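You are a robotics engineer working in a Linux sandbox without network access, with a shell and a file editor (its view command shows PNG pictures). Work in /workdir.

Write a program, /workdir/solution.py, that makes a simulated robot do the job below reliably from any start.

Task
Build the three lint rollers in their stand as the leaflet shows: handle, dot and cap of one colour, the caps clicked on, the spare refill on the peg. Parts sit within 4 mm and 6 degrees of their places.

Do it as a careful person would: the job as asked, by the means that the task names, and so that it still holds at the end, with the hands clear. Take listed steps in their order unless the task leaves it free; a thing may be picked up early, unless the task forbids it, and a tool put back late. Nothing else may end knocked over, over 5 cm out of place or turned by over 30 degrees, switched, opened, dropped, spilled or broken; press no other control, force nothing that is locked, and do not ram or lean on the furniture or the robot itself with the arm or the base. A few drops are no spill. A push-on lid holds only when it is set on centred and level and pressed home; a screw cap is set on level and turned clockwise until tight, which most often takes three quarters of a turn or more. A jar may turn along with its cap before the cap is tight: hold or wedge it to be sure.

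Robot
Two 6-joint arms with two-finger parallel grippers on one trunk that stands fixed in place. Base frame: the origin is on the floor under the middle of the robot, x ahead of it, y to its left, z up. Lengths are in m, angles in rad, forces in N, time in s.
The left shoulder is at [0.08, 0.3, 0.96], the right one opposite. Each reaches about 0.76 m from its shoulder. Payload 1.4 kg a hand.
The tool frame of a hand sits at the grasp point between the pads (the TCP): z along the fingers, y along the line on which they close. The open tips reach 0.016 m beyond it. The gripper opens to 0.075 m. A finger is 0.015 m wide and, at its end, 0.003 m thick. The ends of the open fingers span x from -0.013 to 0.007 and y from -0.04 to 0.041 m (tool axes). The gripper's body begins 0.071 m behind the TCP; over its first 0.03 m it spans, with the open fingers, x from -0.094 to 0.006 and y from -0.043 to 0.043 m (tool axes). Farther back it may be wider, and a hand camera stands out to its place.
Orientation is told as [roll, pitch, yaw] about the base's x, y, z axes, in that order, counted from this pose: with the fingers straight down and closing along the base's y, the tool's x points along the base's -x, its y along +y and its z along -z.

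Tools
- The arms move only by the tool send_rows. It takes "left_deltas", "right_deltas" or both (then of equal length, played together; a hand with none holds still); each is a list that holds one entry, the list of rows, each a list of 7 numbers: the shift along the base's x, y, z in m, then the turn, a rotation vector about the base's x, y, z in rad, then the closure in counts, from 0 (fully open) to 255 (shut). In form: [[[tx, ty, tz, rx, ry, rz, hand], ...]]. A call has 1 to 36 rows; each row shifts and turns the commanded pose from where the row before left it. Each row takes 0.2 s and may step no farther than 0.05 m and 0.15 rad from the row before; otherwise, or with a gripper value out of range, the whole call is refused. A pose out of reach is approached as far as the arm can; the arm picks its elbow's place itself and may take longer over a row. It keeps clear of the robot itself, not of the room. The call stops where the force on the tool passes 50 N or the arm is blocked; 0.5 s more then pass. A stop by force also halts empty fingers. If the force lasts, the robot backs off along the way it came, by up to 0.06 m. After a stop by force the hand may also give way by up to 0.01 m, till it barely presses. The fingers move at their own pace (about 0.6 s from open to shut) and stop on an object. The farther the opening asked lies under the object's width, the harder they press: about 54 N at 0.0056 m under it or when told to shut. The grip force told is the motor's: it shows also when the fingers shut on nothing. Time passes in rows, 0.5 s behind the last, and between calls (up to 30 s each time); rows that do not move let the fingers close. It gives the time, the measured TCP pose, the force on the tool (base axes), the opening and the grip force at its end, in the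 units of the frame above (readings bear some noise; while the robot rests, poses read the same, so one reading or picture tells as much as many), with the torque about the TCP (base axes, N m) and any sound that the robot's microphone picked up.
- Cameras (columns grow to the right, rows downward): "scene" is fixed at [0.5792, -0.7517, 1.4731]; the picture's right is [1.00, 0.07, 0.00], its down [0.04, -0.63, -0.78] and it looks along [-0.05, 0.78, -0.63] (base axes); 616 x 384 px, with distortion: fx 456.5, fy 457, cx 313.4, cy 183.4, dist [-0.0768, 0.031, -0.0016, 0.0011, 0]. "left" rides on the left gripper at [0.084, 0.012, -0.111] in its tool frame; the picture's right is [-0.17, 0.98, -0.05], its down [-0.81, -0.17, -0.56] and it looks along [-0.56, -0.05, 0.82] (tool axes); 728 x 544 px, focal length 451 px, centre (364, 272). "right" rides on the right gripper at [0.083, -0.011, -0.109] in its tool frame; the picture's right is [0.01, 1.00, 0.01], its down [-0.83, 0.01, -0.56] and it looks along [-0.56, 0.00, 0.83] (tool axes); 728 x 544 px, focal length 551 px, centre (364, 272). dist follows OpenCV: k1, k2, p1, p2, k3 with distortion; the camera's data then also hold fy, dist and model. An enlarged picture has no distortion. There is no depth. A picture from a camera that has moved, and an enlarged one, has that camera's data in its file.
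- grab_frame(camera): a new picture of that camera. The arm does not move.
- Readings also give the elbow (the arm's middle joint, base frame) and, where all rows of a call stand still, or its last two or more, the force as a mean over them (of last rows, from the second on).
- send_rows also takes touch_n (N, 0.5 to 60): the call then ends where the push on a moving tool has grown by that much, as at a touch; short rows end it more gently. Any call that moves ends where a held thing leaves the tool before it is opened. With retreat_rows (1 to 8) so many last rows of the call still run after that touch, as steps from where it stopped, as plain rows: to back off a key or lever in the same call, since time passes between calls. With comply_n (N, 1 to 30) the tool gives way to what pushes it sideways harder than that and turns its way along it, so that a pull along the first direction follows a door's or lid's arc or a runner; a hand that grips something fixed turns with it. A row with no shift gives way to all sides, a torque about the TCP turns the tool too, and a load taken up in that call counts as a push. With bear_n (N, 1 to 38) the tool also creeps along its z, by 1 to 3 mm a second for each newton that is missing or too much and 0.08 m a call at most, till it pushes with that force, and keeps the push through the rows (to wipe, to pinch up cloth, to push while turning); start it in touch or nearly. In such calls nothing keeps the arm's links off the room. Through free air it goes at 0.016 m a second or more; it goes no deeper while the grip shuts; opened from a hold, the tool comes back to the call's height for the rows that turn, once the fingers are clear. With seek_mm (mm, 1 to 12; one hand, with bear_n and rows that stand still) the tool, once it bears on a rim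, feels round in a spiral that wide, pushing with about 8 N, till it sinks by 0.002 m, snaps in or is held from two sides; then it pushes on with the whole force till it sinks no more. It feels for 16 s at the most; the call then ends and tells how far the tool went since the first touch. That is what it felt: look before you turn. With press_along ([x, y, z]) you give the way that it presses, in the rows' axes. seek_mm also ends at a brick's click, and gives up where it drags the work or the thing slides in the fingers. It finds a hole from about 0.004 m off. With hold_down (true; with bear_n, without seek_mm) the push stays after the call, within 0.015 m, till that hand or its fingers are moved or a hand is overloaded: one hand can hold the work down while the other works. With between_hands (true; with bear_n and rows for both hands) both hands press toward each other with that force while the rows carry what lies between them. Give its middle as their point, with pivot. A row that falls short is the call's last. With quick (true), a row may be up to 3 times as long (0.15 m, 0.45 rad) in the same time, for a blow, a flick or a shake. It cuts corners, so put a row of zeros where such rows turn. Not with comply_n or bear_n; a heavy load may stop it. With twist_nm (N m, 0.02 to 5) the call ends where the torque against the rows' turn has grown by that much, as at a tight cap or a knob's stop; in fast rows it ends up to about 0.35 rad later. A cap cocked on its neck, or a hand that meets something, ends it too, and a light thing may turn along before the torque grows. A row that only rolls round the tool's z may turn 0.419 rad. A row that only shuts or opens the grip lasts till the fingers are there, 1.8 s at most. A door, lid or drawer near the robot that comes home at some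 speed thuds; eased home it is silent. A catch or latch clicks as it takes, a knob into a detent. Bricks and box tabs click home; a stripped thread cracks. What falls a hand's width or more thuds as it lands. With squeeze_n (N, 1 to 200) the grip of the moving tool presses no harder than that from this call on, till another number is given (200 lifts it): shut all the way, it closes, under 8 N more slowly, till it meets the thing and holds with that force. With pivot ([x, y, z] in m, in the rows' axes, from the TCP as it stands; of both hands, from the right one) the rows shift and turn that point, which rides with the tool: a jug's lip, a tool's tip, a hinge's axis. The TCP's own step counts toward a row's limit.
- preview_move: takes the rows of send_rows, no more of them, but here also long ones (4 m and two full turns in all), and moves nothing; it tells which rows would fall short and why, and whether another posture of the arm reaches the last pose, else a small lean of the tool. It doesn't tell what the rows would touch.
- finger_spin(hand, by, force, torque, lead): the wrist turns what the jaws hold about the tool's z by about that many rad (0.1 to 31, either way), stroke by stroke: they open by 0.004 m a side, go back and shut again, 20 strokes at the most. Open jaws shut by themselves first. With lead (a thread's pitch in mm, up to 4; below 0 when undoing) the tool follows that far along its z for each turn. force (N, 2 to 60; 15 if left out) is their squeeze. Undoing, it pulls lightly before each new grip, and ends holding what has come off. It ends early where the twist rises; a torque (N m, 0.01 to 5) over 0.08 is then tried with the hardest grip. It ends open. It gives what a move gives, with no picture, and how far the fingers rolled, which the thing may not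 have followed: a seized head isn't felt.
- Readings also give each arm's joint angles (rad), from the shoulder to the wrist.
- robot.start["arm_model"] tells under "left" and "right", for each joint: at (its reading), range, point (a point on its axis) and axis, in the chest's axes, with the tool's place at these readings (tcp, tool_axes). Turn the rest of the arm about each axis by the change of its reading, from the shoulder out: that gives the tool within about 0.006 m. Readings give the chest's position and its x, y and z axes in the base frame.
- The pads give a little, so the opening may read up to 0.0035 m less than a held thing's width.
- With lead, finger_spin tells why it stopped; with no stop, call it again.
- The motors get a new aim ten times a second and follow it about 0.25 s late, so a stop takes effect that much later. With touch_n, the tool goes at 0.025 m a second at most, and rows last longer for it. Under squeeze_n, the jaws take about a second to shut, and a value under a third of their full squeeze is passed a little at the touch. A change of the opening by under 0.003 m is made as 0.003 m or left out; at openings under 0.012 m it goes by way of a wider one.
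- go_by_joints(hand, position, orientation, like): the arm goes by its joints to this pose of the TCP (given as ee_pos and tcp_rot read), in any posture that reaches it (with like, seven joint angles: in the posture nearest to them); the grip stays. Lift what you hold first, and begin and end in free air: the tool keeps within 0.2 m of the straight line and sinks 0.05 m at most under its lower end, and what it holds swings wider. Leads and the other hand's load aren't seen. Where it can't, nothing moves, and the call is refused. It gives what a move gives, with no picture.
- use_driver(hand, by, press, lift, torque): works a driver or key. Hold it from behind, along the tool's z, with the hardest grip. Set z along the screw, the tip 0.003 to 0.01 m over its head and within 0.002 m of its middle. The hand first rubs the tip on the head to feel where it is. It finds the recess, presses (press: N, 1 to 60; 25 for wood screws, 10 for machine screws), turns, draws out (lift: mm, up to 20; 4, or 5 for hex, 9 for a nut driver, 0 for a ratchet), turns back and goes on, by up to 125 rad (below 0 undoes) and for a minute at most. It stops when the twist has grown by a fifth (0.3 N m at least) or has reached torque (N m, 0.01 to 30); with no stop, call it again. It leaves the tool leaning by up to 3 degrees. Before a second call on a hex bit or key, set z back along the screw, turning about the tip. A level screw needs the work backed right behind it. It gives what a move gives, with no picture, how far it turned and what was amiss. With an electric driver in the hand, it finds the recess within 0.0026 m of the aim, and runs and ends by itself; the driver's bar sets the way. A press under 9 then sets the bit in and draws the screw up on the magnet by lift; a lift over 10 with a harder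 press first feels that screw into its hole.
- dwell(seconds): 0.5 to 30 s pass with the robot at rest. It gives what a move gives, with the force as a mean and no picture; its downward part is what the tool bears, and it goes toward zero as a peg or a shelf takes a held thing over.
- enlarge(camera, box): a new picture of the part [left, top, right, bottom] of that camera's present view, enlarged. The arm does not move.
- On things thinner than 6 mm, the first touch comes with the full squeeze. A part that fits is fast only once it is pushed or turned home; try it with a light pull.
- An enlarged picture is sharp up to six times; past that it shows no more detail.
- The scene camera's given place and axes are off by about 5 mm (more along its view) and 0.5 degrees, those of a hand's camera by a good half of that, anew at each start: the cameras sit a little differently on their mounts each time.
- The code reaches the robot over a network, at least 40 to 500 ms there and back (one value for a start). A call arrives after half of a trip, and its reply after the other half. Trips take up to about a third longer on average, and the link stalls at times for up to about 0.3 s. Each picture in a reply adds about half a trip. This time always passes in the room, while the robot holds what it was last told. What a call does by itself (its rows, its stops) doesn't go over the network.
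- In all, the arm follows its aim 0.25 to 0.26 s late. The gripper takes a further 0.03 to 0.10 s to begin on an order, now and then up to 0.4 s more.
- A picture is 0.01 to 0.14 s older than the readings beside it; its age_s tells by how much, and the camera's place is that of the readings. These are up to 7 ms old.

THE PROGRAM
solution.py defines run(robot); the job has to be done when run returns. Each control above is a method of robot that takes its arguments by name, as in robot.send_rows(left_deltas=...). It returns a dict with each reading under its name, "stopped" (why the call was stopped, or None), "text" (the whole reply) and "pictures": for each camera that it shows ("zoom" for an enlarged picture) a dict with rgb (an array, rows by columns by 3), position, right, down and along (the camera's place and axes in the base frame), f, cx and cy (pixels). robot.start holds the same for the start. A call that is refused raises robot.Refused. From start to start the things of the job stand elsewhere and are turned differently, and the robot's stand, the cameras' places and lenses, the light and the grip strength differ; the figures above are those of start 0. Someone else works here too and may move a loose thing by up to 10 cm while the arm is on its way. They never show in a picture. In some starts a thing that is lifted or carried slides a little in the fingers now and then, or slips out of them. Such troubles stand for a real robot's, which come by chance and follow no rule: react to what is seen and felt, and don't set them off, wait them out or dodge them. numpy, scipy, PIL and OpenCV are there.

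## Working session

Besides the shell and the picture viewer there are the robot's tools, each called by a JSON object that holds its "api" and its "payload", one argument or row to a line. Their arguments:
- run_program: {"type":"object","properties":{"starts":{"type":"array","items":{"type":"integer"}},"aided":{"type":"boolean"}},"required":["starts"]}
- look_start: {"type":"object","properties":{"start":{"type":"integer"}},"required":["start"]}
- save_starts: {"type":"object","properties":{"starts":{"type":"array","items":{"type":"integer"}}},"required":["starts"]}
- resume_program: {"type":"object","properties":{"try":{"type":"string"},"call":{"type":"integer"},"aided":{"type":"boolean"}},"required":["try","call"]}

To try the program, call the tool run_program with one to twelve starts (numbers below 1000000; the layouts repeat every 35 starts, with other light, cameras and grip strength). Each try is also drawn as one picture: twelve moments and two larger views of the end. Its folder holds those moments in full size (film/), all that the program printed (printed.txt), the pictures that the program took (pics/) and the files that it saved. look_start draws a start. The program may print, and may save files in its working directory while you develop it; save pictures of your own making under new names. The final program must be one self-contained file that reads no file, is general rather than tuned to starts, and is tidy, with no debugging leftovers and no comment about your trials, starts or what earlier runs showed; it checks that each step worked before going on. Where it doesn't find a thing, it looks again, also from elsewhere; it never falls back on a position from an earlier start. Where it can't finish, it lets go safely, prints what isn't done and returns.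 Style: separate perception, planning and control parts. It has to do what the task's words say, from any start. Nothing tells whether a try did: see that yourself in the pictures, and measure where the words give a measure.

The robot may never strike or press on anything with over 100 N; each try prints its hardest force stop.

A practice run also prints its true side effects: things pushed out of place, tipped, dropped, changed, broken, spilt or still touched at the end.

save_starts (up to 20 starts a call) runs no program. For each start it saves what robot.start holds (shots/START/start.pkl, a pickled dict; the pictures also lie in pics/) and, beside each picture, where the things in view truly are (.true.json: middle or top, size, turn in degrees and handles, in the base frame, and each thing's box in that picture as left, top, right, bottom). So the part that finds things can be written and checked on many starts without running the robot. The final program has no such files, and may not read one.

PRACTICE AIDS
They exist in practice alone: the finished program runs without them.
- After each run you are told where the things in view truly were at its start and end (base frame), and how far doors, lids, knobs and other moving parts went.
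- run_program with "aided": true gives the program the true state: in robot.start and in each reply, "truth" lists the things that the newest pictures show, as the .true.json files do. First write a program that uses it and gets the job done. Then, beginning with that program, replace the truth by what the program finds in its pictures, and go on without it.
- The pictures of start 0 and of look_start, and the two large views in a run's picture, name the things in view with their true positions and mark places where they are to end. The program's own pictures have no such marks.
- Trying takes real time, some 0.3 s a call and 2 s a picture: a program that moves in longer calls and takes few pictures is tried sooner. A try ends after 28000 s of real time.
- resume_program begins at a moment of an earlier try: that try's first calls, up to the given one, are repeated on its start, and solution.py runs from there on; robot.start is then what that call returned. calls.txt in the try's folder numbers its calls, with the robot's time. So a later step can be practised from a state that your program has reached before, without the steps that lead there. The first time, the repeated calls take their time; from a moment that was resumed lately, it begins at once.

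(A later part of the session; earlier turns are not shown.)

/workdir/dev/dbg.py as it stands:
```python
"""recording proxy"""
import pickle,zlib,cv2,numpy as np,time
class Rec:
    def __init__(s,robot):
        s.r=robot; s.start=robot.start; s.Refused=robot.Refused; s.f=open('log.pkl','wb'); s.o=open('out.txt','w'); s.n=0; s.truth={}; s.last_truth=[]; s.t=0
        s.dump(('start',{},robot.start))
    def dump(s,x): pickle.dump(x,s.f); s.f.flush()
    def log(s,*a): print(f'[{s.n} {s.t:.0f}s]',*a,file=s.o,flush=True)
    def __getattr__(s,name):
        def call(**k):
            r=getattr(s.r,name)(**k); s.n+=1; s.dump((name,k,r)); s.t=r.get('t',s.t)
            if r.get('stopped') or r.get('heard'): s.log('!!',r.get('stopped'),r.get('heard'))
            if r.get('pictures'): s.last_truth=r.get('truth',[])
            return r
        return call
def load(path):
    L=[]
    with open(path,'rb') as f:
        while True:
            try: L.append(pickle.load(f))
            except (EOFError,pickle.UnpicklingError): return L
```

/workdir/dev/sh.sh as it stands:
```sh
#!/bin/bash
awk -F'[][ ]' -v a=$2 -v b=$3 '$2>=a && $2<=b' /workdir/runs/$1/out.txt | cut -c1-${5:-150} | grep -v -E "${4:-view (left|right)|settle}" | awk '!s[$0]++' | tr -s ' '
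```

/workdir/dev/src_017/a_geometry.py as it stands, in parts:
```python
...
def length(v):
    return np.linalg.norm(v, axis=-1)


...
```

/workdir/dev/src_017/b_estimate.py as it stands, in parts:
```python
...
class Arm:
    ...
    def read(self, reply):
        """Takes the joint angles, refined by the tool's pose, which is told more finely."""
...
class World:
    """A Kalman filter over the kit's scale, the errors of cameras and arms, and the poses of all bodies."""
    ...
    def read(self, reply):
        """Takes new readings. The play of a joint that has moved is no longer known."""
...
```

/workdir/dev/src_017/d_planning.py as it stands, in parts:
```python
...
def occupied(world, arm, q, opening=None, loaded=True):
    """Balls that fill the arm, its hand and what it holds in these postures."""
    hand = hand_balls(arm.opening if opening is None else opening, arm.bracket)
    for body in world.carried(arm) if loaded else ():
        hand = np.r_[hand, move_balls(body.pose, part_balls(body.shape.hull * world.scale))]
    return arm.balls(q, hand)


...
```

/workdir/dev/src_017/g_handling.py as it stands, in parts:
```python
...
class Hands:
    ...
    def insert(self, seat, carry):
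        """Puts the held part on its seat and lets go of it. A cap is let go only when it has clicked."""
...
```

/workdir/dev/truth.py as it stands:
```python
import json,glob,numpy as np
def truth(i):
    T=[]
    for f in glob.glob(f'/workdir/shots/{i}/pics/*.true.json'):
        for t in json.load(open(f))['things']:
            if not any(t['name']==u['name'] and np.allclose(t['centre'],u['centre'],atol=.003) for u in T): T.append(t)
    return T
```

View /tmp/m1.png

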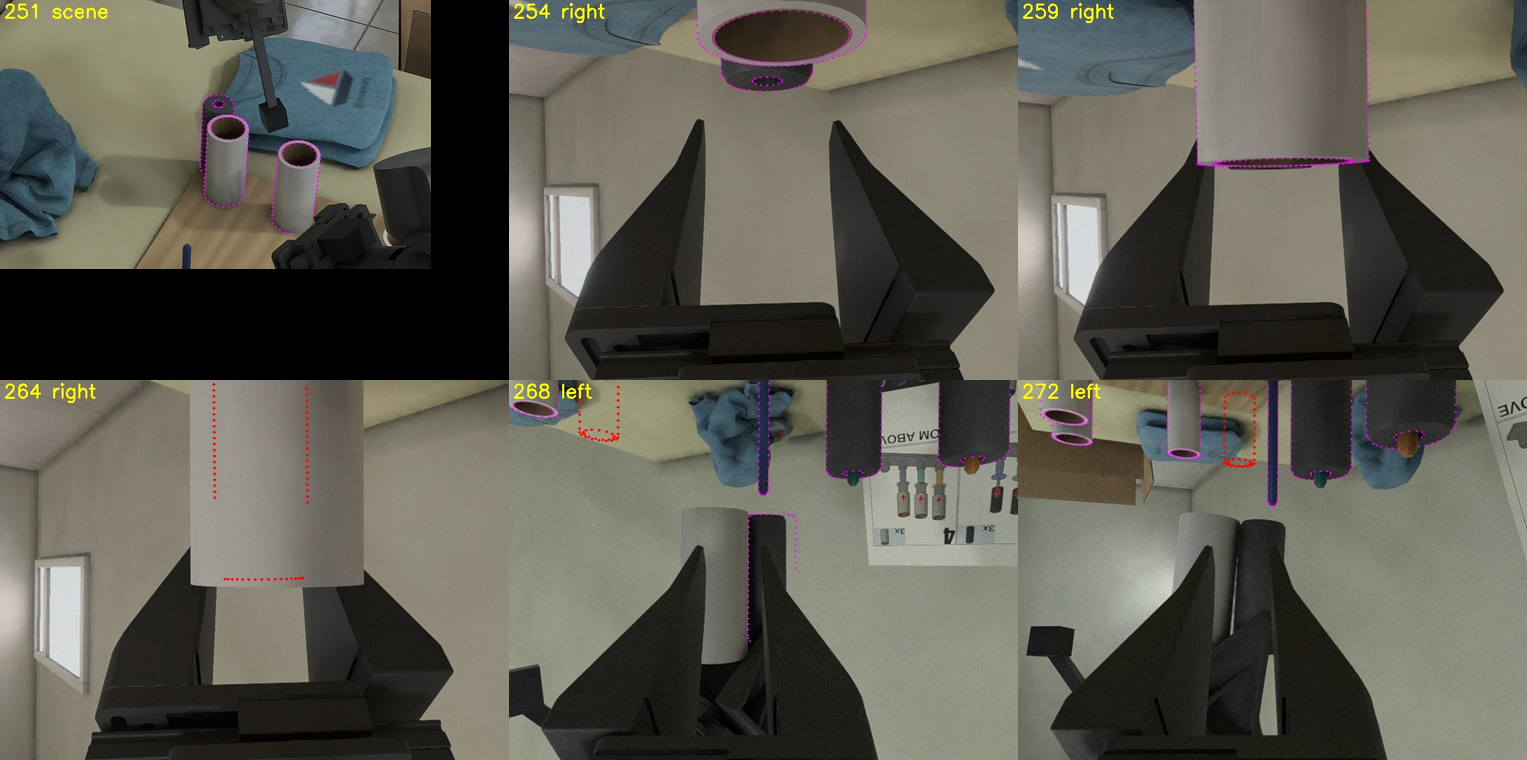

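```bash
cd /workdir && grep -n "THROAT_BALLS" -B32 -A28 dev/src/a_geometry.py | sed -n 1,110p
```

```text
285-    "drum": Shape(
286-        [Lathe([(4.1, 0), (4.1, -46), (5.8, -48), (15.5, -48), (17.4, -45.5), (17.4, 45.5), (15.5, 48), (5.8, 48),
287-                (4.1, 46), (4.1, 0)], creases=(2, 7))],
288-        [(0, 0, -48, 48, 17.4)]),
289-    "refill": Shape(
290-        [Lathe([(18.4, 0), (18.4, -48), (22.6, -48), (22.6, 48), (18.4, 48), (18.4, 0)], creases=(1, 4))],
291-        [(0, 0, -48, 48, 22.6)]),
292-    "cap": Shape(
293-        [Lathe([(0, -7.7), (21, -7.7), (21, -5), (12, -4.5), (12, 6.6), (10.6, 7.8), (0, 7.8)])],
294-        [(0, 0, -7.7, -4.7, 21), (0, 0, -4.7, 7.7, 12)]),
295-    "stand": Shape(
296-        [PLATE]
297-        + [Lathe([(0, PLATE_TOP), (14.7, PLATE_TOP), (14.7, SOCKET_TOP), (11.7, SOCKET_TOP), (9.7, SOCKET_TOP - 1.4),
298-                  (9.7, PLATE_TOP)], creases=(2, 4), at=socket) for socket in SOCKETS]
299-        + [Lathe([(0, 0), (7.55, 0), (7.55, 0.3), (0, 0.3)], at=dot) for dot in DOTS]
300-        + [Lathe([(0, PLATE_TOP), (16.9, PLATE_TOP), (16.9, 47), (13.5, PEG_TOP), (0, PEG_TOP)], at=PEG)],
301-        [(x, y, 0, SOCKET_TOP, 14.7) for x, y, _ in SOCKETS] + [(*PEG[:2], 0, PEG_TOP, 17)]),
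302-}
303-
304-
305-def finger_balls():
306-    """Balls (x, y, z, radius) that fill a finger, in tool axes with y counted from its pad."""
307-    rows = [(14, -5, 2), (9.5, -8, 2), (4.5, -11, 2.5), (-1, -15, 2.8), (-7.5, -19, 3.5), (-15, -23, 5),
308-            (-25, -28, 7), (-37, -37, 10), (-54, -66, 14)]
309-    balls = [(x, radius, z, radius) for z, back, radius in rows
310-             for x in np.linspace(6.5 - radius, back, 2 + int((6.5 - radius - back) / (2.6 * radius)))]
311-    return np.array(balls + [(-84, 14, -64, 12)]) * MM
312-
313-
314-FINGER_BALLS = finger_balls()
315-PALM_BALLS = MM * np.array([(x, y, -80, 19) for x in (-7, -32, -57, -81) for y in (-31, -10, 10, 31)]
316-                           + [(-44, 0, z, 33) for z in (-112, -135, -158, -180)] + [(-78, 0, -105, 22)])
317:THROAT_BALLS = MM * np.array([(x, 0, z, 10) for x in (-4, -21, -38) for z in (-40, -56)])  # between the fingers
318-
319-
320-def hand_balls(opening, camera):
321-    """Balls that fill the hand and its camera, in tool axes."""
322-    finger = FINGER_BALLS + [0, opening / 2, 0, 0]
323-    housing = camera[:3, 3] - 0.013 * camera[:3, 2]
324-    bracket = np.linspace([-0.012, 0, housing[2], 0.009], [*housing, 0.009], 7, endpoint=False)
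325-    return np.r_[finger, finger * [1, -1, 1, 1], PALM_BALLS, bracket, [[*housing, 0.021]]]
326-
327-
328-def arm_balls(kinematics):
329-    """For some links, the balls that fill them in the model's posture."""
330-    shoulder, elbow, pitch_joint = kinematics.points[1:4]
331-    above = unit(np.cross(pitch_joint - elbow, kinematics.axes[1]))
332-    motor = kinematics.wrist + 0.058 * unit(kinematics.points[4] - kinematics.wrist)
333-    return {1: np.linspace([*shoulder, 0.05], [*elbow, 0.05], 5)[2:],
334-            2: np.linspace([*(elbow + 0.055 * above), 0.045], [*pitch_joint, 0.047], 6),
335-            3: np.array([[*motor, 0.05]])}
336-
337-
338-def move_balls(T, balls):
339-    centres = transform(T, balls[..., :3])
340-    return np.concatenate([centres, np.broadcast_to(balls[..., 3:], centres.shape[:-1] + (1,))], axis=-1)
341-
342-
343-def hand_hides(eye, points, opening, margin):
344-    """Whether the fingers or the palm lie between the eye and the points (all in tool axes)."""
345-    palm = np.r_[np.eye(3), -np.eye(3)], np.array([0.008, 0.045, -0.062, 0.095, 0.045, 0.1]) + margin
```

```bash
cd /workdir && cat dev/at.py dev/tw.py dev/feas.py
```

```text
from tw import *
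import dbg,sol,rj
class Run:
    def __init__(s,d): s.L=dbg.load(d+'/log.pkl'); s.S=dict(dbg.load(d+'/snaps.pkl'))
    def at(s,n):
        w=rj.restore(vars(sol),s.L[0][2],s.S[n]); name,k,r=s.L[n]
        return w,Picture(w,k['camera'],r['pictures']['zoom' if name=='enlarge' else k['camera']])
nm=lambda b:b.kind[0]+str((b.slots[0]-67)//6)
def body(w,n): return next(b for b in w.bodies if nm(b)==n)
def crop(w,p,b,Ps,z=3,m=30):
    os=[Outline(p,b.shape,P,w.scale,screens_for(w,p,P,b.shape,b)) for P in Ps]; lo=(os[0].pixels.min(0)-m).clip(0).astype(int); hi=(os[0].pixels.max(0)+m).astype(int)
    im=cv2.resize(cv2.cvtColor(p.rgb,cv2.COLOR_RGB2BGR)[lo[1]:hi[1],lo[0]:hi[0]],None,fx=z,fy=z,interpolation=cv2.INTER_CUBIC)
    for o,c in zip(os,((0,0,255),(0,255,0))):
        for u in o.pixels: cv2.circle(im,tuple(np.round(((u-lo+.5)*z-.5)*16).astype(int)),24,c,-1,cv2.LINE_AA,4)
    return im
"""worlds from truth"""
import sys,pickle; sys.path.insert(0,'/workdir/dev')
from sol import *
from truth import truth
np.set_printoptions(suppress=True,precision=4,linewidth=200)
def kind_of(n):
    for k in('handle','drum','refill','cap'):
        if k in n: return k
def true_pose(t):
    y=t.get('yaw',0)*DEG; tl=t.get('tilt',0)*DEG
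    return pose(t['centre'],rotation(y*Z)@rotation(-tl*X))
def true_stand(T):
    H=sorted([t for t in T if 'handle' in t['name']],key=lambda t:t['centre'][1]); s=H[0]['size'][2]/.2
    for t in T:
        if t['name']=='roller stand': return pose([*t['centre'][:2],t['foot_top_z'][0]],rotation((t['yaw']+90)*DEG*Z)),s
    k=int(np.argmin([abs(t['tilt']-90) for t in H])); R=rotation((H[k]['yaw']+90)*DEG*Z)
    return pose(H[k]['centre']-R@[-.049,.178+.072*k,.025]*s,R),s
def true_world(i):
    st=pickle.load(open(f'/workdir/shots/{i}/start.pkl','rb')); w=World(st); T=truth(i)
    P,w.scale=true_stand(T); w.stand=w.add('stand',P,spread(1,1)); w.board=P; w.searching=False
    for t in T:
        k=kind_of(t['name'])
        if k: w.add(k,true_pose(t),spread(1,1)).colour=t['name'].split()[0] if k in('handle','cap') else None
    return w
from tw import *
import time
def pit(T): return np.degrees(np.arctan2(-T[2,2],-T[2,0]))
for i in map(int,sys.argv[1:]):
    w=true_world(i); s=w.scale; out=[]; t0=time.time()
    def goal(kind,k):
        base=SOCKETS[k] if k<3 else PEG
        z={'handle':PLATE_TOP+100,'drum':PLATE_TOP+100+FLANGE_TOP+48,'cap':PLATE_TOP+200-CAP_DEPTH+7.7}; z['refill']=z['drum'] if k<3 else PLATE_TOP+48
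        P=pose(w.on_stand(base+z[kind]*Z))
        if kind=='handle': return Station(P,.10,(.002,.012))
        if kind=='cap': return Station(P,.035,pressed=True)
        return Station(P,.118*s if k<3 else .06,(.002,.012,.025,.045) if k<3 else (.002,.012),True)
    for kind,n in(('handle',3),('drum',3),('refill',3),('cap',3),('refill',1)):
        for k in (range(3) if n==3 else [3]):
            col=('orange','teal','blue',None)[k]; g=goal(kind,k)
            for a in w.arms.values(): a.joints=resting_posture(a)
            C=[(plan_route(w,b,g,False),b) for b in w.present(kind) if b.carrier is None and b.colour in(None,col)]
            c,b=min(C,key=lambda c:c[0].cost); c=plan_route(w,b,g); x=''
            if c.arm:
                a=c.arm; o=w.arms[OTHER[a.side]]; p1=plan_path(w,a,c.take.postures[-1]); a.joints=c.take.postures[-1]; a.opening=c.grip.width; w.put(b,invert(c.grip.tool),spread(1,1),a)
                v=plan_view(w,o,g.pose[:3,3]+[0,0,{'handle':-.06,'cap':0}.get(kind,.06)],np.pi/2*(1 if o.side=='right' else -1)*.7,.35,.27,reserved=c.put.postures)
                if v is not None: o.joints=v; d=w.camera(o.side)[:3,2]; x=f'v{np.degrees(np.arctan2(d[1],d[0])):.0f}'
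                else: x='NOVIEW'
                p2=plan_path(w,a,c.put.postures[-1]); x+=f"p{len(p1) if p1 else 'NO'}{len(p2) if p2 else 'NO'}"
            out.append(f"{kind[0]}{k}:"+(f"{c.arm.side[0].upper()}{pit(c.put.part@c.grip.tool):.0f}/{c.cost:.1f}"+('' if c.put.station is g else 'AIR' if c.put.station.in_air else 'TAB')+x if c.arm else 'NONE'))
            w.put(b,invert(w.stand.pose)@g.pose,spread(1,1),w.stand)
    print(i,f'{time.time()-t0:.0f}s',' '.join(out),flush=True)
```

```bash
cd /workdir && dev/sh.sh 017_start15 325 372 "view (left|right)" 170; echo; grep -E "plan c|FILL.*cap" runs/015_start10/out.txt | head -12
```

```text
[326 1033s] pic scene s0 h9 r1 r2 r3 r4 c13
[326 1033s] pic right c13
[326 1033s] grasp 
[327 1038s] slide [1.9 0.9 6.7] F [-4.3, -0.9, 0.9]
[328 1038s] pic right c13 MOVED c13:3.6mm,0.5d
[330 1046s] settle [-0.6 0.4 -2.4]
[331 1050s] slide [1.1 0.6 2.6] F [2.1, 0.8, -0.5]
[332 1050s] pic right c13
[333 1054s] settle [0.8 0.5 2.2]
[334 1057s] slide [1. 0.7 3.8] F [3.9, 0.4, -0.4]
[335 1059s] close 0.0238 53.5
[336 1063s] slide [-1.4 -1. -1.6] F [6.9, 1.5, -1.6]
[337 1063s] pic right c13
[337 1063s] plan c13 right cost 3.2 take None put 3.2 pitch 32 h 10 rel 0.0 GOAL
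[338 1071s] travel left 1 [-0.6 -0.1 1.6]
[339 1079s] travel right 3 [ 0.5 -1.6 0.1]
[340 1079s] pic right r2 c13
[340 1079s] line_up 
[341 1086s] travel left 1 [-1.2 2.3 -0.7]
[342 1086s] pic left h8 h9 h10 r1 r2 r3 c13 err [-0.8 0.8]
[343 1090s] slide [-0. 3.2 -2.7] F [0.8, 1.2, 0.2]
[344 1090s] pic left h8 h9 h10 r1 r2 r3 c13 err [-0.7 0.2]
[345 1098s] travel left 2 [ 1. -2.8 0.2]
[346 1098s] pic left h10 r1 r2 r3 r4 c13 err [-1. 0.3]
[349 1109s] settle [-0.1 -1.4 1.6]
[350 1113s] slide [1.2 0.9 5.5] F [0.9, 0.9, 0.8]
[350 1113s] offset [0.3 0.1 7.8] sunk -0.6
[351 1117s] slide [0.7 0.9 4.2] F [2.8, 1.3, 0.7]
[351 1117s] offset [-2.3 -1.2 1.5] sunk 5.7
[351 1117s] enter ok 0.0 0.0
[352 1117s] pic left h10 r1 r3 r4 c13 err [-2.3 0.6]
[352 1117s] offset [-2.6 -0.5 1.4] sunk 5.8
[353 1120s] press 6 [-1.1 -0.4 -2.3] F [-0.5, -0.5, 5.3]
[353 1120s] offset [-3.8 -0.8 -2.3] sunk 9.5
[354 1123s] press 12 [-3.7 0.1 -6.9] F [0.6, 0.4, 11.8]
[354 1123s] offset [-6.6 -0.1 -7. ] sunk 14.2
[355 1126s] press 18 [ -6.4 -2.8 -12.4] F [-0.6, 1.0, 16.4]
[355 1126s] offset [ -9.9 -2.8 -12.6] sunk 19.8
[356 1130s] !! stopped in row 10 (right hand): the arm was blocked; the commanded pose is now the measured one snap
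[357 1133s] press 0 [-3.3 -1.4 -1. ] F [-4.5, -5.1, -2.7]
[357 1133s] offset [-6.4 -1.7 -1.1] sunk 8.3
[359 1138s] slide [ -6.1 -3.1 -20.4] F [-1.4, -1.6, -1.5]
[360 1138s] pic left h10 r1 r2 r3 r4 c13
[360 1138s] offset [-0. 0. -0.1] sunk 7.2
[360 1138s] PRINT the left cap: the right arm stopped (stopped in row 10 (right hand): the arm was blocked; the commanded pose is now the measured one)
[360 1138s] DONE the left cap
[360 1138s] FILL the middle cap
[360 1138s] plan c12 left cost 2.1 take 0.7 put 1.4 pitch 48 h 14 rel 0.0 GOAL
[362 1148s] travel right 1 [ -6.1 -3.4 -16.6] FAR
[363 1155s] travel left 2 [-0.7 1.1 -0.1]
[365 1155s] pic scene s0 h9 r1 r2 c11 c12 c13
[365 1155s] pic left s0 r4 c12
[365 1155s] grasp 
[366 1160s] slide [ 0.7 -0.7 -0.2] F [0.4, 0.1, 0.2]
[367 1160s] pic left s0 r4 c12
[367 1160s] settle [ 0.8 -0.6 1.6]
[368 1164s] slide [ 1.3 -1.7 1.7] F [0.0, -1.4, 0.8]
[369 1164s] pic left s0 r4 c12
[370 1168s] settle [-1.5 0.8 -0.9]
[371 1171s] slide [ 2.4 -1.9 2.7] F [-1.2, 1.2, -0.5]
[372 1173s] close 0.024 52.7

[368 1106s] FILL the left cap
[368 1106s]   plan c13 right cost 15.2 take 11.8 put 3.5 pitch 24 h 10 rel 0.0 GOAL
[387 1160s]   plan c13 right cost 6.7 take 3.8 put 2.9 pitch 30 h 11 rel 0.0 GOAL
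[406 1215s]   plan c13 right cost 12.2 take 9.3 put 2.9 pitch 30 h 11 rel 0.0 GOAL
[421 1254s]   plan c13 right cost 2.4 take None put 2.4 pitch 29 h 14 rel 0.0 GOAL
[441 1313s] FILL the middle cap
[441 1313s]   plan c12 right cost 3.0 take 1.2 put 1.8 pitch 42 h 13 rel 0.0 GOAL
[454 1340s]   plan c12 right cost 1.5 take None put 1.5 pitch 42 h 15 rel 0.0 GOAL
[503 1459s] FILL the right cap
[503 1459s]   plan c11 right cost 2.3 take 1.1 put 1.2 pitch 48 h 14 rel 0.0 GOAL
[517 1490s]   plan c11 right cost 1.2 take None put 1.2 pitch 48 h 15 rel 0.0 GOAL
```

```bash
cd /workdir && dev/sh.sh 017_start18 330 430 "view (left|right)|slide" 150
```

```text
[330 1068s] travel left 5 [4.8 0. 7.2]
[332 1068s] pic scene s0 h8 h10 r1 r2 r3 c11 c12 c13
[332 1068s] pic left r4 c13
[332 1068s] grasp 
[334 1071s] pic left r4 c13
[337 1075s] settle [ 7.1 -5.8 18.6]
[339 1078s] pic left r4 c13
[342 1089s] settle [ 3.6 -4.1 14. ]
[344 1093s] close 0.0216 60.7
[346 1095s] pic left c13
[346 1095s] plan c13 left cost 0.6 take None put 0.6 pitch 59 h 20 rel 0.0 GOAL
[348 1103s] travel left 5 [-106.9 -250.1 -235.3] FAR
[349 1103s] pic left r4 c13
[349 1103s] line_up 
[350 1108s] travel right 1 [1.4 0.1 2.6]
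[351 1108s] pic right r1 r2 r3
[354 1112s] pic right 
[356 1122s] travel right 2 [0.3 0.6 1.7]
[357 1122s] pic right r1 r3
[360 1132s] settle [ -85.4 -208.3 -171.8]
[361 1136s] offset [ -93. -204.6 -169.9] sunk 176.8
[361 1136s] enter ok 0.0 0.0
[362 1136s] pic right r1 r3
[362 1136s] offset [ -93. -204.6 -169.9] sunk 176.8
[362 1136s] NOCLICK
[365 1140s] pic left s0 r4 c13
[365 1140s] pic right r1 r3
[368 1151s] settle [ -80.9 -195.4 -157.7]
[369 1155s] offset [ -86.7 -192.9 -152.8] sunk 159.7
[369 1155s] enter ok 0.0 0.0
[370 1155s] pic right r1 r3
[370 1155s] offset [ -86.6 -193. -152.8] sunk 159.6
[370 1155s] NOCLICK
[373 1159s] pic left s0 r4 c13
[373 1159s] pic right r1 r3
[376 1168s] settle [ -76.4 -187.1 -142.8]
[377 1169s] offset [ -84.7 -184.1 -127.6] sunk 134.4
[377 1169s] enter ok -2.0 0.0
[378 1169s] pic right r1 r3
[378 1169s] offset [ -84.7 -184.2 -127.5] sunk 134.4
[378 1169s] NOCLICK
[381 1170s] pic left s0 r2 r4 c13
[381 1170s] pic right r1 r3
[381 1170s] line_up 
[382 1176s] travel right 2 [-1. 0.2 -3.9]
[383 1176s] pic right r3
[385 1178s] pic right r3
[386 1180s] travel right 1 [-0.1 0. 0.6]
[387 1180s] pic right r3
[390 1187s] settle [ -77. -180.7 -129.8]
[391 1188s] offset [ -82.6 -179.1 -114. ] sunk 120.8
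[391 1188s] enter ok 0.0 0.0
[392 1188s] pic right r3
[392 1188s] offset [ -82.7 -179.1 -113.9] sunk 120.8
[392 1188s] NOCLICK
[395 1189s] pic left s0 h9 r2 r4 c13
[395 1189s] pic right r3
[398 1194s] settle [ -78.6 -174. -126. ]
[399 1195s] offset [ -83.5 -170.5 -110. ] sunk 116.9
[399 1195s] enter ok 1.0 2.0
[400 1195s] pic right 
[400 1195s] offset [ -83.5 -170.5 -110. ] sunk 116.9
[400 1195s] NOCLICK
[403 1197s] pic left s0 h9 r2 r4 c13
[403 1197s] pic right 
[406 1202s] settle [ -79.9 -165.5 -125.6]
[407 1202s] offset [ -84.4 -166.3 -109.7] sunk 116.6
[407 1202s] enter ok 1.0 -2.0
[408 1202s] pic right 
[408 1202s] offset [ -84.4 -166.3 -109.7] sunk 116.6
[408 1202s] NOCLICK
[411 1204s] pic left s0 h9 r2 r4 c13
[411 1204s] pic right 
[411 1204s] line_up 
[413 1216s] travel right 3 [ 0.6 0.4 -9.1]
[414 1216s] pic right r1 r2 r3
[416 1219s] pic right r1 r2 r3
[417 1223s] travel right 1 [-1.4 -0.3 0.9]
[418 1223s] pic right r1 r2 r3
[421 1233s] settle [ -76.1 -158.4 -111.5]
[422 1237s] offset [ -83.7 -158.2 -106.7] sunk 113.6
[422 1237s] enter ok -3.0 0.0
[423 1237s] pic right r1 r2 r3
[423 1237s] offset [ -83.7 -158.2 -106.8] sunk 113.6
[423 1237s] NOCLICK
[424 1243s] PRINT the left cap: it does not go in
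[424 1243s] plan c13 left cost 1.1 take None put 1.1 pitch 58 h 20 rel 0.0 GOAL
[426 1252s] travel left 3 [-109.7 -241.8 -105.8] FAR
[427 1252s] pic left r4 c13
[427 1252s] line_up 
[428 1259s] travel right 2 [-0.8 0.4 0.8]
[429 1259s] pic right r1 r3
```

```bash
cd /workdir && cat dev/src/e_control.py && python3 - <<'E'
import sys; sys.path.insert(0,'dev')
import dbg,numpy as np
L=dbg.load('runs/017_start18/log.pkl')
for n in list(range(328,350))+[425,426,496]:
    name,k,r=L[n]
    if name=='send_rows':
        d=np.array((k.get('left_deltas') or k.get('right_deltas'))[0])
        print(n,'L' if 'left_deltas' in k else 'R',len(d),d[:,:3].sum(0).round(3),r['left_ee_pos'],np.round(r['left_joint angles'],2),r['stopped'],'|',r['text'][:200].split('\n')[0])
E
```

```text
# ======================================================================================================
# Control
# ======================================================================================================

class Setback(Exception):
    """A step did not work; it may be tried again."""


class Impasse(Setback):
    """A setback after which it is of no use to try again at once."""


class Driver:
    """Moves the arms. Their joints stick, so fine moves shake the commands within the friction."""
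    FRICTION = np.array([9, 3, 12, 9, 13, 18]) * 1e-3  # how far a command may be off before its joint moves
    FRICTION_BY_LOAD = np.array([0, 1.35, 0, 0, 0, 0]) * 1e-3
    STIFFNESS = np.array([80, 80, 80, 10, 10, 10.0])
    SHUT = 255.0

    def __init__(self, robot, world):
        self.robot, self.world, self.reply = robot, world, robot.start
        self.aim = {arm: arm.joints for arm in world.arms.values()}  # where an arm would rest without friction
        self.closure = {arm: 0.0 for arm in world.arms.values()}
        self.sounds = ""

    def send(self, arm, postures, **options):
        poses = arm.kinematics.forward(np.array([self.aim[arm], *postures]))
        if not np.isfinite(poses).all():
            raise Setback("a pose is out of reach")
        rows = []
        for step in itertools.starmap(twist_between, itertools.pairwise(poses)):
            count = 1 + int(max(length(step[:3]) / 0.049, length(step[3:]) / 0.149))
            rows += [[*(step / count).tolist(), self.closure[arm]]] * count
        for first in range(0, len(rows), 36):
            try:
                self.reply = self.robot.send_rows(**{f"{arm.side}_deltas": [rows[first:first + 36]]}, **options)
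                self.world.read(self.reply)
                self.sounds += str(self.reply.get("heard", ""))
                trouble = self.reply["stopped"]
            except self.robot.Refused as refusal:
                trouble = f"refused: {refusal}"
            if trouble:
                self.aim[arm] = arm.joints
                raise Setback(f"the {arm.side} arm stopped ({trouble})")
        self.aim[arm] = postures[-1]

    def friction(self, arm, q):
        return self.FRICTION + self.FRICTION_BY_LOAD * abs(arm.kinematics.gravity(q))

    def shaken(self, arm, postures, amplitudes):
        """The postures with a shake that has these amplitudes, as multiples of the friction."""
        signs = (-1.0) ** np.arange(len(amplitudes), 0, -1)
        return postures + (amplitudes * signs)[:, None] * self.friction(arm, postures)

    def travel(self, arm, path, speed=0.16):
        """Follows a path through free air, easing in and out at each corner."""
        postures = []
        for a, b in itertools.pairwise([self.aim[arm], *path]):
            count = 3 + int(max(length((b - a) * LEVERS) / (0.2 * speed), length(b - a) / 0.12))
            postures += list(a + np.outer(1 - np.cos(np.linspace(0, np.pi, count + 1)[1:]), b - a) / 2)
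        self.send(arm, postures + list(self.shaken(arm, path[-1], np.linspace(1.3, 0, 9))))
        self.aim[arm] = arm.joints

    def reach(self, arm, posture):
        """Takes the arm to the posture by a free path. Tells whether there is one."""
        path = plan_path(self.world, arm, posture, 0.022) or plan_path(self.world, arm, posture, 0.009)
        if path:
            self.travel(arm, path)
        return bool(path)

    def rest(self, arm):
        return length(resting_posture(arm) - arm.joints) < 0.15 or self.reach(arm, resting_posture(arm))

    def go(self, arm, postures):
        """Takes the arm to the last of these postures, with the other arm clear of them all."""
        world, other = self.world, self.world.other(arm)
        needed = Solids().add_balls(envelope(world, arm, np.array(postures)))
        if needed.clearance(occupied(world, other, other.joints)) > 0.01 and self.reach(arm, postures[-1]):
            return
        if not ((self.rest(other) or self.rest(arm) and self.rest(other)) and self.reach(arm, postures[-1])):
            raise Setback(f"no free path for the {arm.side} arm")

    def slide(self, arm, tool, speed=0.05):
        """Moves the tool along a straight line."""
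        start = arm.tool(self.aim[arm])
        twist = twist_between(start, tool)
        count = 2 + int(length(twist[:3]) / (0.2 * speed))
        line = arm.solve(nudged(start, np.outer(np.minimum(np.arange(1, count + 9) / count, 1), twist)))
        self.send(arm, self.shaken(arm, line, np.r_[np.full(count, 0.9), np.linspace(1.15, 0, 8)]))

    def settle(self, arm, tool, tolerance, point=(0, 0, 0)):
        """Brings the tool in free air to a pose close by, till a point (tool axes) is within the tolerance."""
        for _ in range(3):
            self.aim[arm] = self.aim[arm] + 0.6 * (arm.joints - self.aim[arm]).clip(-0.012, 0.012)
            if length(((arm.tool() - tool) @ (*point, 1))[:3] / tolerance) < 1:
                break
            self.send(arm, self.shaken(arm, arm.solve(tool), np.linspace(1.15, 0, 12)))

    def press(self, arm, tool, force, point):
        """Holds the tool at a pose while it bears down on the point with this force."""
        q = arm.solve(tool)
        torques = -force * arm.kinematics.jacobian(q + arm.bend(q), local(arm.base, point))[2]
        target = q + torques * (1 / self.STIFFNESS + arm.errors[Arm.SAG])
        ramp = np.r_[np.linspace(self.aim[arm], target, 7)[1:], [target] * 4]
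        self.send(arm, self.shaken(arm, ramp, 0.8 * np.r_[np.ones(6), np.linspace(1, 0, 4)]))

    def skid(self, arm, point):
        """How a point that the arm carries skids on a floor, for each metre that its command lies under it."""
        motion = arm.kinematics.jacobian(arm.joints + arm.bend(arm.joints), local(arm.base, point))[:3]
        give = motion / self.STIFFNESS @ motion[2]
        return give / give[2] - Z

    def open(self, arm, opening):
        self.closure[arm] = float(self.SHUT * np.clip(1 - opening / FULL_OPENING, 0, 1))
        self.send(arm, [self.aim[arm]] * 2, squeeze_n=200)

    def close(self, arm, force):
        self.closure[arm] = self.SHUT
        self.send(arm, [self.aim[arm]] * 2, squeeze_n=force)

    def holds_something(self, arm):
        return self.closure[arm] == self.SHUT and arm.opening > 0.0025

    def heard_click(self):
        return "snap" in self.sounds or "click" in self.sounds
328 L 2 [0. 0. 0.] [0.4682, 0.0787, 1.0003] [ 0.4   0.39  0.    1.35  0.86  1.14 -0.62] None | t: 1055.3
329 L 36 [-0.155 -0.126 -0.189] [0.3156, -0.0495, 0.8163] [ 0.92  0.65  0.    1.61  0.59  1.46 -0.25] None | t: 1065.3
330 L 19 [ 0.024 -0.086 -0.005] [0.3423, -0.1337, 0.813] [ 1.    0.83  0.    1.36  0.5   1.53 -0.17] None | t: 1068.3
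333 L 11 [-0.004  0.    -0.016] [0.3426, -0.134, 0.8133] [ 1.    0.83  0.    1.36  0.5   1.53 -0.17] None | t: 1070.6
335 L 12 [-0.002 -0.    -0.006] [0.3443, -0.1382, 0.8142] [ 1.    0.83  0.    1.36  0.48  1.53 -0.18] None | t: 1072.4
336 L 12 [-0.002  0.001 -0.005] [0.3451, -0.1396, 0.8145] [ 1.    0.83  0.    1.36  0.47  1.53 -0.17] None | t: 1073.6
337 L 12 [-0.003  0.002 -0.006] [0.3459, -0.1394, 0.8131] [ 1.    0.83  0.    1.36  0.46  1.53 -0.17] None | t: 1074.8
338 L 14 [-0.    -0.    -0.033] [0.3483, -0.1439, 0.7898] [ 1.    0.87  0.    1.38  0.38  1.54 -0.18] None | t: 1078.4
340 L 12 [-0.004  0.002 -0.008] [0.344, -0.1404, 0.7805] [ 1.    0.88  0.    1.4   0.37  1.54 -0.17] None | t: 1082.2
341 L 12 [-0.002  0.001 -0.004] [0.3402, -0.1385, 0.7755] [ 1.01  0.89  0.    1.4   0.37  1.54 -0.16] None | t: 1085.4
342 L 12 [-0.     0.001 -0.003] [0.3415, -0.1381, 0.7737] [ 1.    0.9   0.    1.4   0.38  1.54 -0.16] None | t: 1088.6
343 L 11 [-0.    -0.    -0.006] [0.3403, -0.1372, 0.764] [ 1.    0.92  0.    1.4   0.35  1.54 -0.15] None | t: 1091.7
344 L 2 [0. 0. 0.] [0.3401, -0.1368, 0.764] [ 1.    0.92  0.    1.4   0.36  1.54 -0.15] None | t: 1093.1
345 L 14 [ 0.003 -0.002  0.052] [0.3427, -0.1375, 0.8079] [ 1.    0.84  0.    1.36  0.47  1.54 -0.16] None | t: 1095.1
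347 L 36 [0.105 0.246 0.243] [0.3427, -0.1376, 0.808] [ 1.    0.84  0.    1.36  0.47  1.54 -0.16] None | t: 1099.1
348 L 14 [ 0.044 -0.026 -0.053] [0.3903, -0.1667, 0.7644] [ 0.96  1.11  0.    1.02  0.51  1.52 -0.2 ] None | t: 1102.9
425 L 36 [0.078 0.157 0.018] [0.3898, -0.1587, 0.8906] [ 0.91  0.79  0.    1.17  0.56  1.35 -0.43] None | t: 1250.5
426 L 8 [-0.006 -0.001 -0.017] [0.3898, -0.1587, 0.8906] [ 0.91  0.79  0.    1.17  0.56  1.35 -0.43] None | t: 1251.5
496 L 29 [0.069 0.15  0.005] [0.3651, -0.195, 0.9626] [ 0.99  0.81  0.    0.87  0.79  1.34 -0.49] None | t: 1351.2
```

```bash
cd /workdir && export OMP_NUM_THREADS=1 && python3 - <<'E'
import sys; sys.path.insert(0,'dev')
import dbg,numpy as np,glob,collections,re
L=dbg.load('runs/017_start18/log.pkl')
base=set(L[328][2].keys())
for n in (329,330,333,335,338,345,347,348,425,426,496):
    r=L[n][2]; print(n,{k:r[k] for k in r if k not in base}, r['left_elbow'], r['left_ft_force'])
print(L[347][2]['text'])
print([ (j['range']) for j in L[0][2]['arm_model']['left']['joints']] if 'joints' in L[0][2]['arm_model']['left'] else L[0][2]['arm_model']['left'])
E
dev/sh.sh 017_start18 495 520 "view (left|right)|slide"; dev/sh.sh 017_start18 326 329
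```

```text
329 {} [0.1689, 0.1571, 1.1698] [2.6, -1.1, 2.0]
330 {'left hand out of reach, approached as far as the arm can': 'row 11 (row 11: the arm would meet the other arm; short by 0.004 m and 0.017 rad)'} [0.177, 0.1211, 1.1389] [-1.0, 1.4, -1.0]
333 {'left hand out of reach, approached as far as the arm can': 'row 1 (row 1: the arm would meet the other arm; short by 0.01 m and 0.035 rad)'} [0.177, 0.1211, 1.1389] [-1.3, 1.2, 0.0]
335 {'left hand out of reach, approached as far as the arm can': 'row 2 (row 2: the arm would meet the other arm; short by 0.009 m and 0.017 rad)'} [0.176, 0.12, 1.139] [0.8, -1.9, -1.2]
338 {} [0.18, 0.1131, 1.1291] [0.3, 1.1, 0.1]
345 {'left hand out of reach, approached as far as the arm can': 'row 6 (row 6: the arm would meet the other arm; short by 0.012 m and 0.017 rad)'} [0.177, 0.118, 1.1371] [-0.7, 0.4, -2.3]
347 {'left hand out of reach, approached as far as the arm can': 'row 1 (row 1: the arm would meet the other arm; short by 0.005 m and 0.0 rad)'} [0.177, 0.118, 1.1371] [-0.3, -0.1, -1.4]
348 {} [0.208, 0.0901, 1.077] [-4.8, 7.6, -0.5]
425 {'left hand out of reach, approached as far as the arm can': 'row 31 (row 31: the arm would meet the other arm; short by 0.027 m and 0.017 rad)'} [0.1869, 0.1359, 1.1459] [3.3, -4.3, -0.4]
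426 {'left hand out of reach, approached as far as the arm can': 'row 1 (row 1: the arm would meet the other arm; short by 0.033 m and 0.105 rad)'} [0.1869, 0.1359, 1.1459] [3.6, -4.4, -0.3]
496 {'left hand out of reach, approached as far as the arm can': 'row 2 (row 2: the arm would meet the other arm; short by 0.005 m and 0.035 rad)'} [0.1762, 0.123, 1.1422] [-3.0, 5.2, -1.5]
t: 1099.1
left_ee_pos: [0.3427, -0.1376, 0.808]
left_tcp_rot: [0.047, -0.474, -1.178]
left_ft_force: [-0.3, -0.1, -1.4]
left_moment: [-0.04, -0.03, 0.02]
left_gripper_width: 0.0216
left_grasp_force: 59.9
left_joint angles: [1.0, 0.838, 0.0, 1.361, 0.469, 1.536, -0.159]
left_elbow: [0.177, 0.118, 1.1371]
left hand out of reach, approached as far as the arm can: row 1 (row 1: the arm would meet the other arm; short by 0.005 m and 0.0 rad)
right_ee_pos: [0.4868, -0.0553, 1.0504]
right_tcp_rot: [0.037, -0.765, 0.639]
right_ft_force: [-3.0, -1.9, -2.2]
right_moment: [0.03, -0.04, 0.0]
right_gripper_width: 0.06
right_grasp_force: 0.1
right_joint angles: [0.482, 0.356, 0.0, 1.267, 0.764, 1.426, -0.115]
right_elbow: [0.159, -0.2479, 1.207]
left joints allow a turn about the tool's z of: [1.92, 0.0]
chest position: [0.0, -0.0001, 0.9601]
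chest axes: [[1.0, 0.0, 0.0], [0.0, 1.0, 0.0], [0.0, 0.0, 1.0]]
{'at': [0.4948, 0.19548, 0.0, 1.6832, 1.2802, 1.56312, 0.49288], 'range': [[-2.58309, 3.01942], [-1.53589, 2.05949], [0.0, 0.0], [0.03491, 3.05433], [-1.53589, 1.53589], [0.03491, 3.10669], [-2.05949, 2.05949]], 'point': [[0.06, 0.3, -0.0409], [0.0776, 0.2905, 0.0], [0.0776, 0.2905, 0.0], [0.1227, 0.2661, 0.259], [0.3442, 0.1466, 0.2419], [0.3778, 0.1285, 0.1672], [0.3424, 0.1473, 0.1326]], 'axis': [[0.0, 0.0, -1.0], [0.4748, 0.8801, 0.0], [0.0, 0.0, 0.0], [0.4748, 0.8801, 0.0], [0.4748, 0.8801, 0.0], [0.88, -0.4747, -0.0173], [0.0189, -0.0015, 0.9998]], 'slides': [False, False, False, False, False, False, False], 'tcp': [0.296, 0.1476, 0.0025], 'tool_axes': [[-0.9998, 0.0018, 0.0189], [0.0018, 1.0, 0.0015], [-0.0189, 0.0015, -0.9998]]}
[495 1350s] PRINT the left cap: it does not go in
[495 1350s] plan c13 left cost 1.2 take None put 1.2 pitch 58 h 21 rel 0.0 GOAL
[496 1351s] travel left 2 [-138.6 -276.2 -34.2] FAR
[497 1351s] pic left r4 c13
[497 1351s] line_up 
[498 1356s] travel right 1 [ 1.6 0.5 -3.8]
[499 1356s] pic right r1 r3
[502 1366s] pic right r1 r3 c13 err [-0.6 1.7]
[504 1378s] travel right 3 [-1.1 -0.6 4.4]
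[505 1378s] pic right r1 r2 r3 c13 err [-0.6 1.4]
[508 1388s] settle [-0.3 -0.1 4.8]
[509 1392s] offset [-1.7 1.3 2.8] sunk 4.0
[510 1396s] offset [1. 0.3 1. ] sunk 5.9
[510 1396s] enter ok 0.0 0.0
[511 1396s] pic right r1 r2 r3 c13 err [2.3 1.3]
[511 1396s] offset [0.8 0.7 0.4] sunk 6.5
[512 1399s] press 6 [-0.4 0.4 -0.6] F [-4.1, 3.9, 3.5]
[512 1399s] offset [ 0.2 1.1 -0.6] sunk 7.4
[513 1402s] !! None snap
[513 1402s] press 12 [-1.7 0.4 -2.2] F [0.3, 2.0, 11.4]
[513 1402s] offset [-1.1 1.3 -2.2] sunk 9.1
[514 1405s] press 0 [ 1. 0.1 -0.8] F [1.0, -0.9, -0.6]
[515 1406s] offset [ 2. 1.1 -0.9] sunk 7.7
[517 1409s] pic right r1 r2 r3 c13
[517 1409s] offset [-0. 0.8 0.1] sunk 6.7
[517 1409s] DONE the left cap
[517 1409s] FILL the middle cap
[517 1409s] plan c11 right cost 2.4 take 1.3 put 1.0 pitch 57 h 15 rel 0.0 GOAL
[519 1419s] travel left 1 [1. 0.5 2.7]
[520 1425s] travel right 1 [-0.3 -0.3 1.4]
[326 1052s] slide [-0.6 -0.7 2.8] F [-3.2, -1.4, -2.7]
[327 1052s] pic left r1 r2 r3 r4
[327 1052s] offset [0.4 0.1 0.1] sunk 93.8
[327 1052s] DONE the right refill
[327 1052s] FILL the left cap
[327 1052s] plan c13 left cost 2.3 take 1.3 put 0.9 pitch 60 h 15 rel 0.0 GOAL
```

```bash
cd /workdir && sed -n 1,215p dev/src/a_geometry.py | grep -n "class Kinematics" -A85
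```

```text
103:class Kinematics:
104-    """One arm as its motors tell it. Joint vectors and poses may be stacked."""
105-
106-    def __init__(self, start, side):
107-        model = start["arm_model"][side]
108-        chest = pose(start["chest position"], np.array(start["chest axes"]).T)
109-        self.zero = np.array(model["at"])[JOINTS]
110-        self.low, self.high = np.array(model["range"])[JOINTS].T
111-        self.points = transform(chest, np.array(model["point"])[JOINTS])
112-        self.axes = unit(np.array(model["axis"])[JOINTS] @ chest[:3, :3].T)
113-        self.tool = chest @ pose(model["tcp"], Rotation.from_matrix(np.array(model["tool_axes"]).T).as_matrix())
114-        self.wrist = self.points[5] + self.axes[5] * ((self.points[4] - self.points[5]) @ self.axes[5])
115-        ahead = np.cross(self.axes[1], Z)
116-        self.heading = np.arctan2(ahead[1], ahead[0])
117-        in_plane = [complex((p - self.points[0]) @ ahead, p[2]) for p in (*self.points[1:4], self.wrist)]
118-        self.shoulder, self.bones = in_plane[0], np.diff(in_plane)
119-        self.straight = self.zero[2] + np.angle(self.bones[1] / self.bones[0])
120-
121-    def links(self, q):
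122-        """How each link has moved from the model's posture."""
123-        turns = rotation((q - self.zero)[..., None] * self.axes)
124-        steps = pose(self.points - (turns @ self.points[..., None])[..., 0], turns)
125-        return list(itertools.accumulate(np.moveaxis(steps, -3, 0), np.matmul))
126-
127-    def forward(self, q):
128-        return self.links(q)[5] @ self.tool
129-
130-    def inverse(self, T):
131-        """Joint angles with the elbow up; NaN where the pose is out of reach."""
132-        wrist = T[..., :3, :3] @ local(self.tool, self.wrist) + T[..., :3, 3]
133-        ahead = unit((wrist - self.points[0]) * [1, 1, 0])
134-        hand = np.exp(1j * np.arctan2(T[..., 2, 2], np.sum(T[..., :3, 2] * ahead, axis=-1)))
135-        upper, fore, last = abs(self.bones)
136-        span = np.sum((wrist - self.points[0]) * ahead, axis=-1) + 1j * wrist[..., 2] - last * hand - self.shoulder
137-        cosine = (upper ** 2 + abs(span) ** 2 - fore ** 2) / (2 * upper * abs(span))
138-        elbow = upper * np.exp(1j * (np.angle(span) + np.arccos(np.clip(cosine, -1, 1))))
139-        pitch = [-np.angle(now / before) for now, before in zip((elbow, span - elbow, hand), self.bones)]
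140-        swing = np.arctan2(ahead[..., 1], ahead[..., 0]) - self.heading
141-        carried = rotation(swing[..., None] * Z) @ rotation(pitch[2][..., None] * self.axes[1])
142-        rest = np.swapaxes(carried, -1, -2) @ T[..., :3, :3] @ self.tool[:3, :3].T
143-        yaw_axis, roll_axis = self.axes[4:]
144-        across = np.cross(yaw_axis, roll_axis)
145-        yaw = np.arctan2(rest @ roll_axis @ across, rest @ roll_axis @ roll_axis)
146-        roll = np.arctan2(rest @ across @ yaw_axis, rest @ yaw_axis @ yaw_axis)
147-        q = self.zero + np.stack([swing * self.axes[0, 2], pitch[0], pitch[1] - pitch[0], pitch[2] - pitch[1],
148-                                  yaw, roll], axis=-1)
149-        middle = (self.low + self.high) / 2
150-        return np.where((abs(cosine) < 1)[..., None], middle + wrapped(q - middle), np.nan)
151-
152-    def hinges(self, q):
153-        """The links' motions, and a point on each joint's axis with its direction."""
154-        links = np.stack(self.links(q), axis=-3)
155-        pivots = transform(links, self.points[:, None])[..., 0, :]
156-        return links, pivots, (links[..., :3, :3] @ self.axes[..., None])[..., 0]
157-
158-    def jacobian(self, q, point):
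159-        """Twist of a point on the hand for a unit turn of each joint."""
160-        _, pivots, axes = self.hinges(q)
161-        return np.r_[np.cross(axes, point - pivots).T, axes.T]
162-
163-    def gravity(self, q):
164-        """Rough torques of the arm's own weight on its joints."""
165-        links, pivots, axes = self.hinges(q)
166-        p = self.points
167-        centres = np.array([p[0], (p[1] + p[2]) / 2, (p[2] + p[3]) / 2, p[4], p[5], (p[5] + self.tool[:3, 3]) / 2])
168-        weights = 9.81 * np.triu(np.tile([0, 1.5, 1.0, 0.47, 0.4, 0.7], (6, 1)))
169-        levers = weights @ transform(links, centres[:, None])[..., 0, :] - weights.sum(axis=1)[:, None] * pivots
170-        return np.cross(levers, axes)[..., 2]
171-
172-
173-class Lathe:
174-    """A surface turned about z. Its profile (radius, height in mm) runs with the material on its left."""
175-
176-    def __init__(self, profile, creases=(), at=(0, 0, 0)):
177-        self.profile = np.array(profile) * MM
178-        self.creases = creases  # corners of the profile that show as a line when both their sides are seen
179-        self.at = np.array(at) * MM
180-        steps = np.diff(self.profile, axis=0)
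181-        self.lengths = length(steps)
182-        self.normals = unit(steps[:, ::-1] * [1, -1])
183-
184-    def contour(self, eye, spacing):
185-        """Points, tangents and outward normals of the lines that are seen from the eye."""
186-        eye = eye - self.at
187-        away = max(np.hypot(*eye[:2]), 1e-6)
188-        rows = []  # radius, height, angle from the eye's side, normal (radial, axial), whether it runs round
```

```bash
cd /workdir && export OMP_NUM_THREADS=1 OPENBLAS_NUM_THREADS=1
cat > dev/aa.py <<'E'
from at import *
import glob
for d in sorted(glob.glob('/workdir/runs/01[457]_*')):
    L=dbg.load(d+'/log.pkl'); w=World(L[0][2]); out=[]; mins=[]
    for n,(name,k,r) in enumerate(L):
        if name!='send_rows' or not isinstance(r,dict) or 'left_ee_pos' not in r: continue
        w.read(r); A,B=w.arms['left'],w.arms['right']
        a,b=occupied(w,A,A.joints),occupied(w,B,B.joints)
        D=length(a[:,None,:3]-b[None,:,:3])-a[:,None,3]-b[None,:,3]; i,j=np.unravel_index(D.argmin(),D.shape)
        ks=[x for x in r if 'reach' in x]
        if ks: out.append((n,round(D.min()*1e3),i,j,r[ks[0]].split(':')[1][:45]))
        else: mins.append((round(D.min()*1e3),n,int(i),int(j)))
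    print(d[-12:],len(a),sorted(mins)[:2],len(out))
    for o in out[:8]: print('    ',*o)
E
cd dev && python3 aa.py
```

```text
s/014_start0 103 [(24, 390, 9, 10), (24, 397, 9, 29)] 0
/014_start13 103 [(25, 350, 9, 7), (29, 352, 86, 8)] 0
s/014_start2 103 [(18, 142, 9, 41), (22, 359, 7, 9)] 0
s/014_start3 103 [(11, 141, 73, 77), (13, 90, 72, 77)] 0
s/015_start1 103 [(30, 289, 73, 93), (30, 394, 86, 8)] 0
/015_start10 103 [(4, 85, 12, 10), (5, 83, 12, 10)] 0
/015_start12 103 [(29, 233, 73, 77), (29, 267, 73, 8)] 0
/015_start15 103 [(22, 411, 73, 8), (22, 414, 73, 8)] 0
/015_start16 103 [(11, 85, 31, 10), (12, 86, 31, 10)] 0
/015_start17 103 [(31, 287, 73, 9), (32, 288, 73, 9)] 0
s/015_start4 103 [(30, 563, 86, 8), (33, 176, 9, 40)] 0
s/015_start5 103 [(7, 427, 44, 9), (8, 425, 44, 9)] 0
s/015_start7 103 [(18, 448, 9, 41), (19, 164, 74, 9)] 0
s/015_start8 103 [(30, 367, 86, 40), (31, 366, 86, 40)] 0
s/015_start9 103 [(27, 375, 86, 40), (31, 135, 86, 41)] 0
s/017_start1 103 [(22, 303, 86, 8), (23, 304, 86, 8)] 0
/017_start10 103 [(5, 86, 12, 10), (7, 88, 44, 17)] 0
/017_start11 103 [(20, 297, 72, 8), (20, 298, 72, 8)] 0
/017_start12 103 [(22, 296, 73, 9), (22, 297, 73, 9)] 0
/017_start14 103 [(14, 185, 9, 38), (14, 196, 9, 38)] 0
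/017_start15 103 [(14, 165, 9, 8), (17, 167, 9, 8)] 0
/017_start18 103 [(-3, 450, 9, 40), (-2, 451, 9, 40)] 59
     330 8 9 102  the arm would meet the other arm; short by 0
     333 8 9 102  the arm would meet the other arm; short by 0
     335 7 9 102  the arm would meet the other arm; short by 0
     336 6 9 102  the arm would meet the other arm; short by 0
     337 8 9 102  the arm would meet the other arm; short by 0
     345 13 9 102  the arm would meet the other arm; short by 0
     347 13 9 102  the arm would meet the other arm; short by 0
     352 -3 6 10  the arm would meet the other arm; short by 0
/017_start19 103 [(23, 377, 86, 8), (23, 378, 86, 8)] 0
s/017_start4 103 [(14, 277, 9, 10), (30, 274, 9, 102)] 0
/017_start41 103 [(19, 352, 9, 38), (19, 364, 9, 35)] 0
s/017_start7 103 [(26, 210, 86, 8), (26, 298, 73, 9)] 0
```

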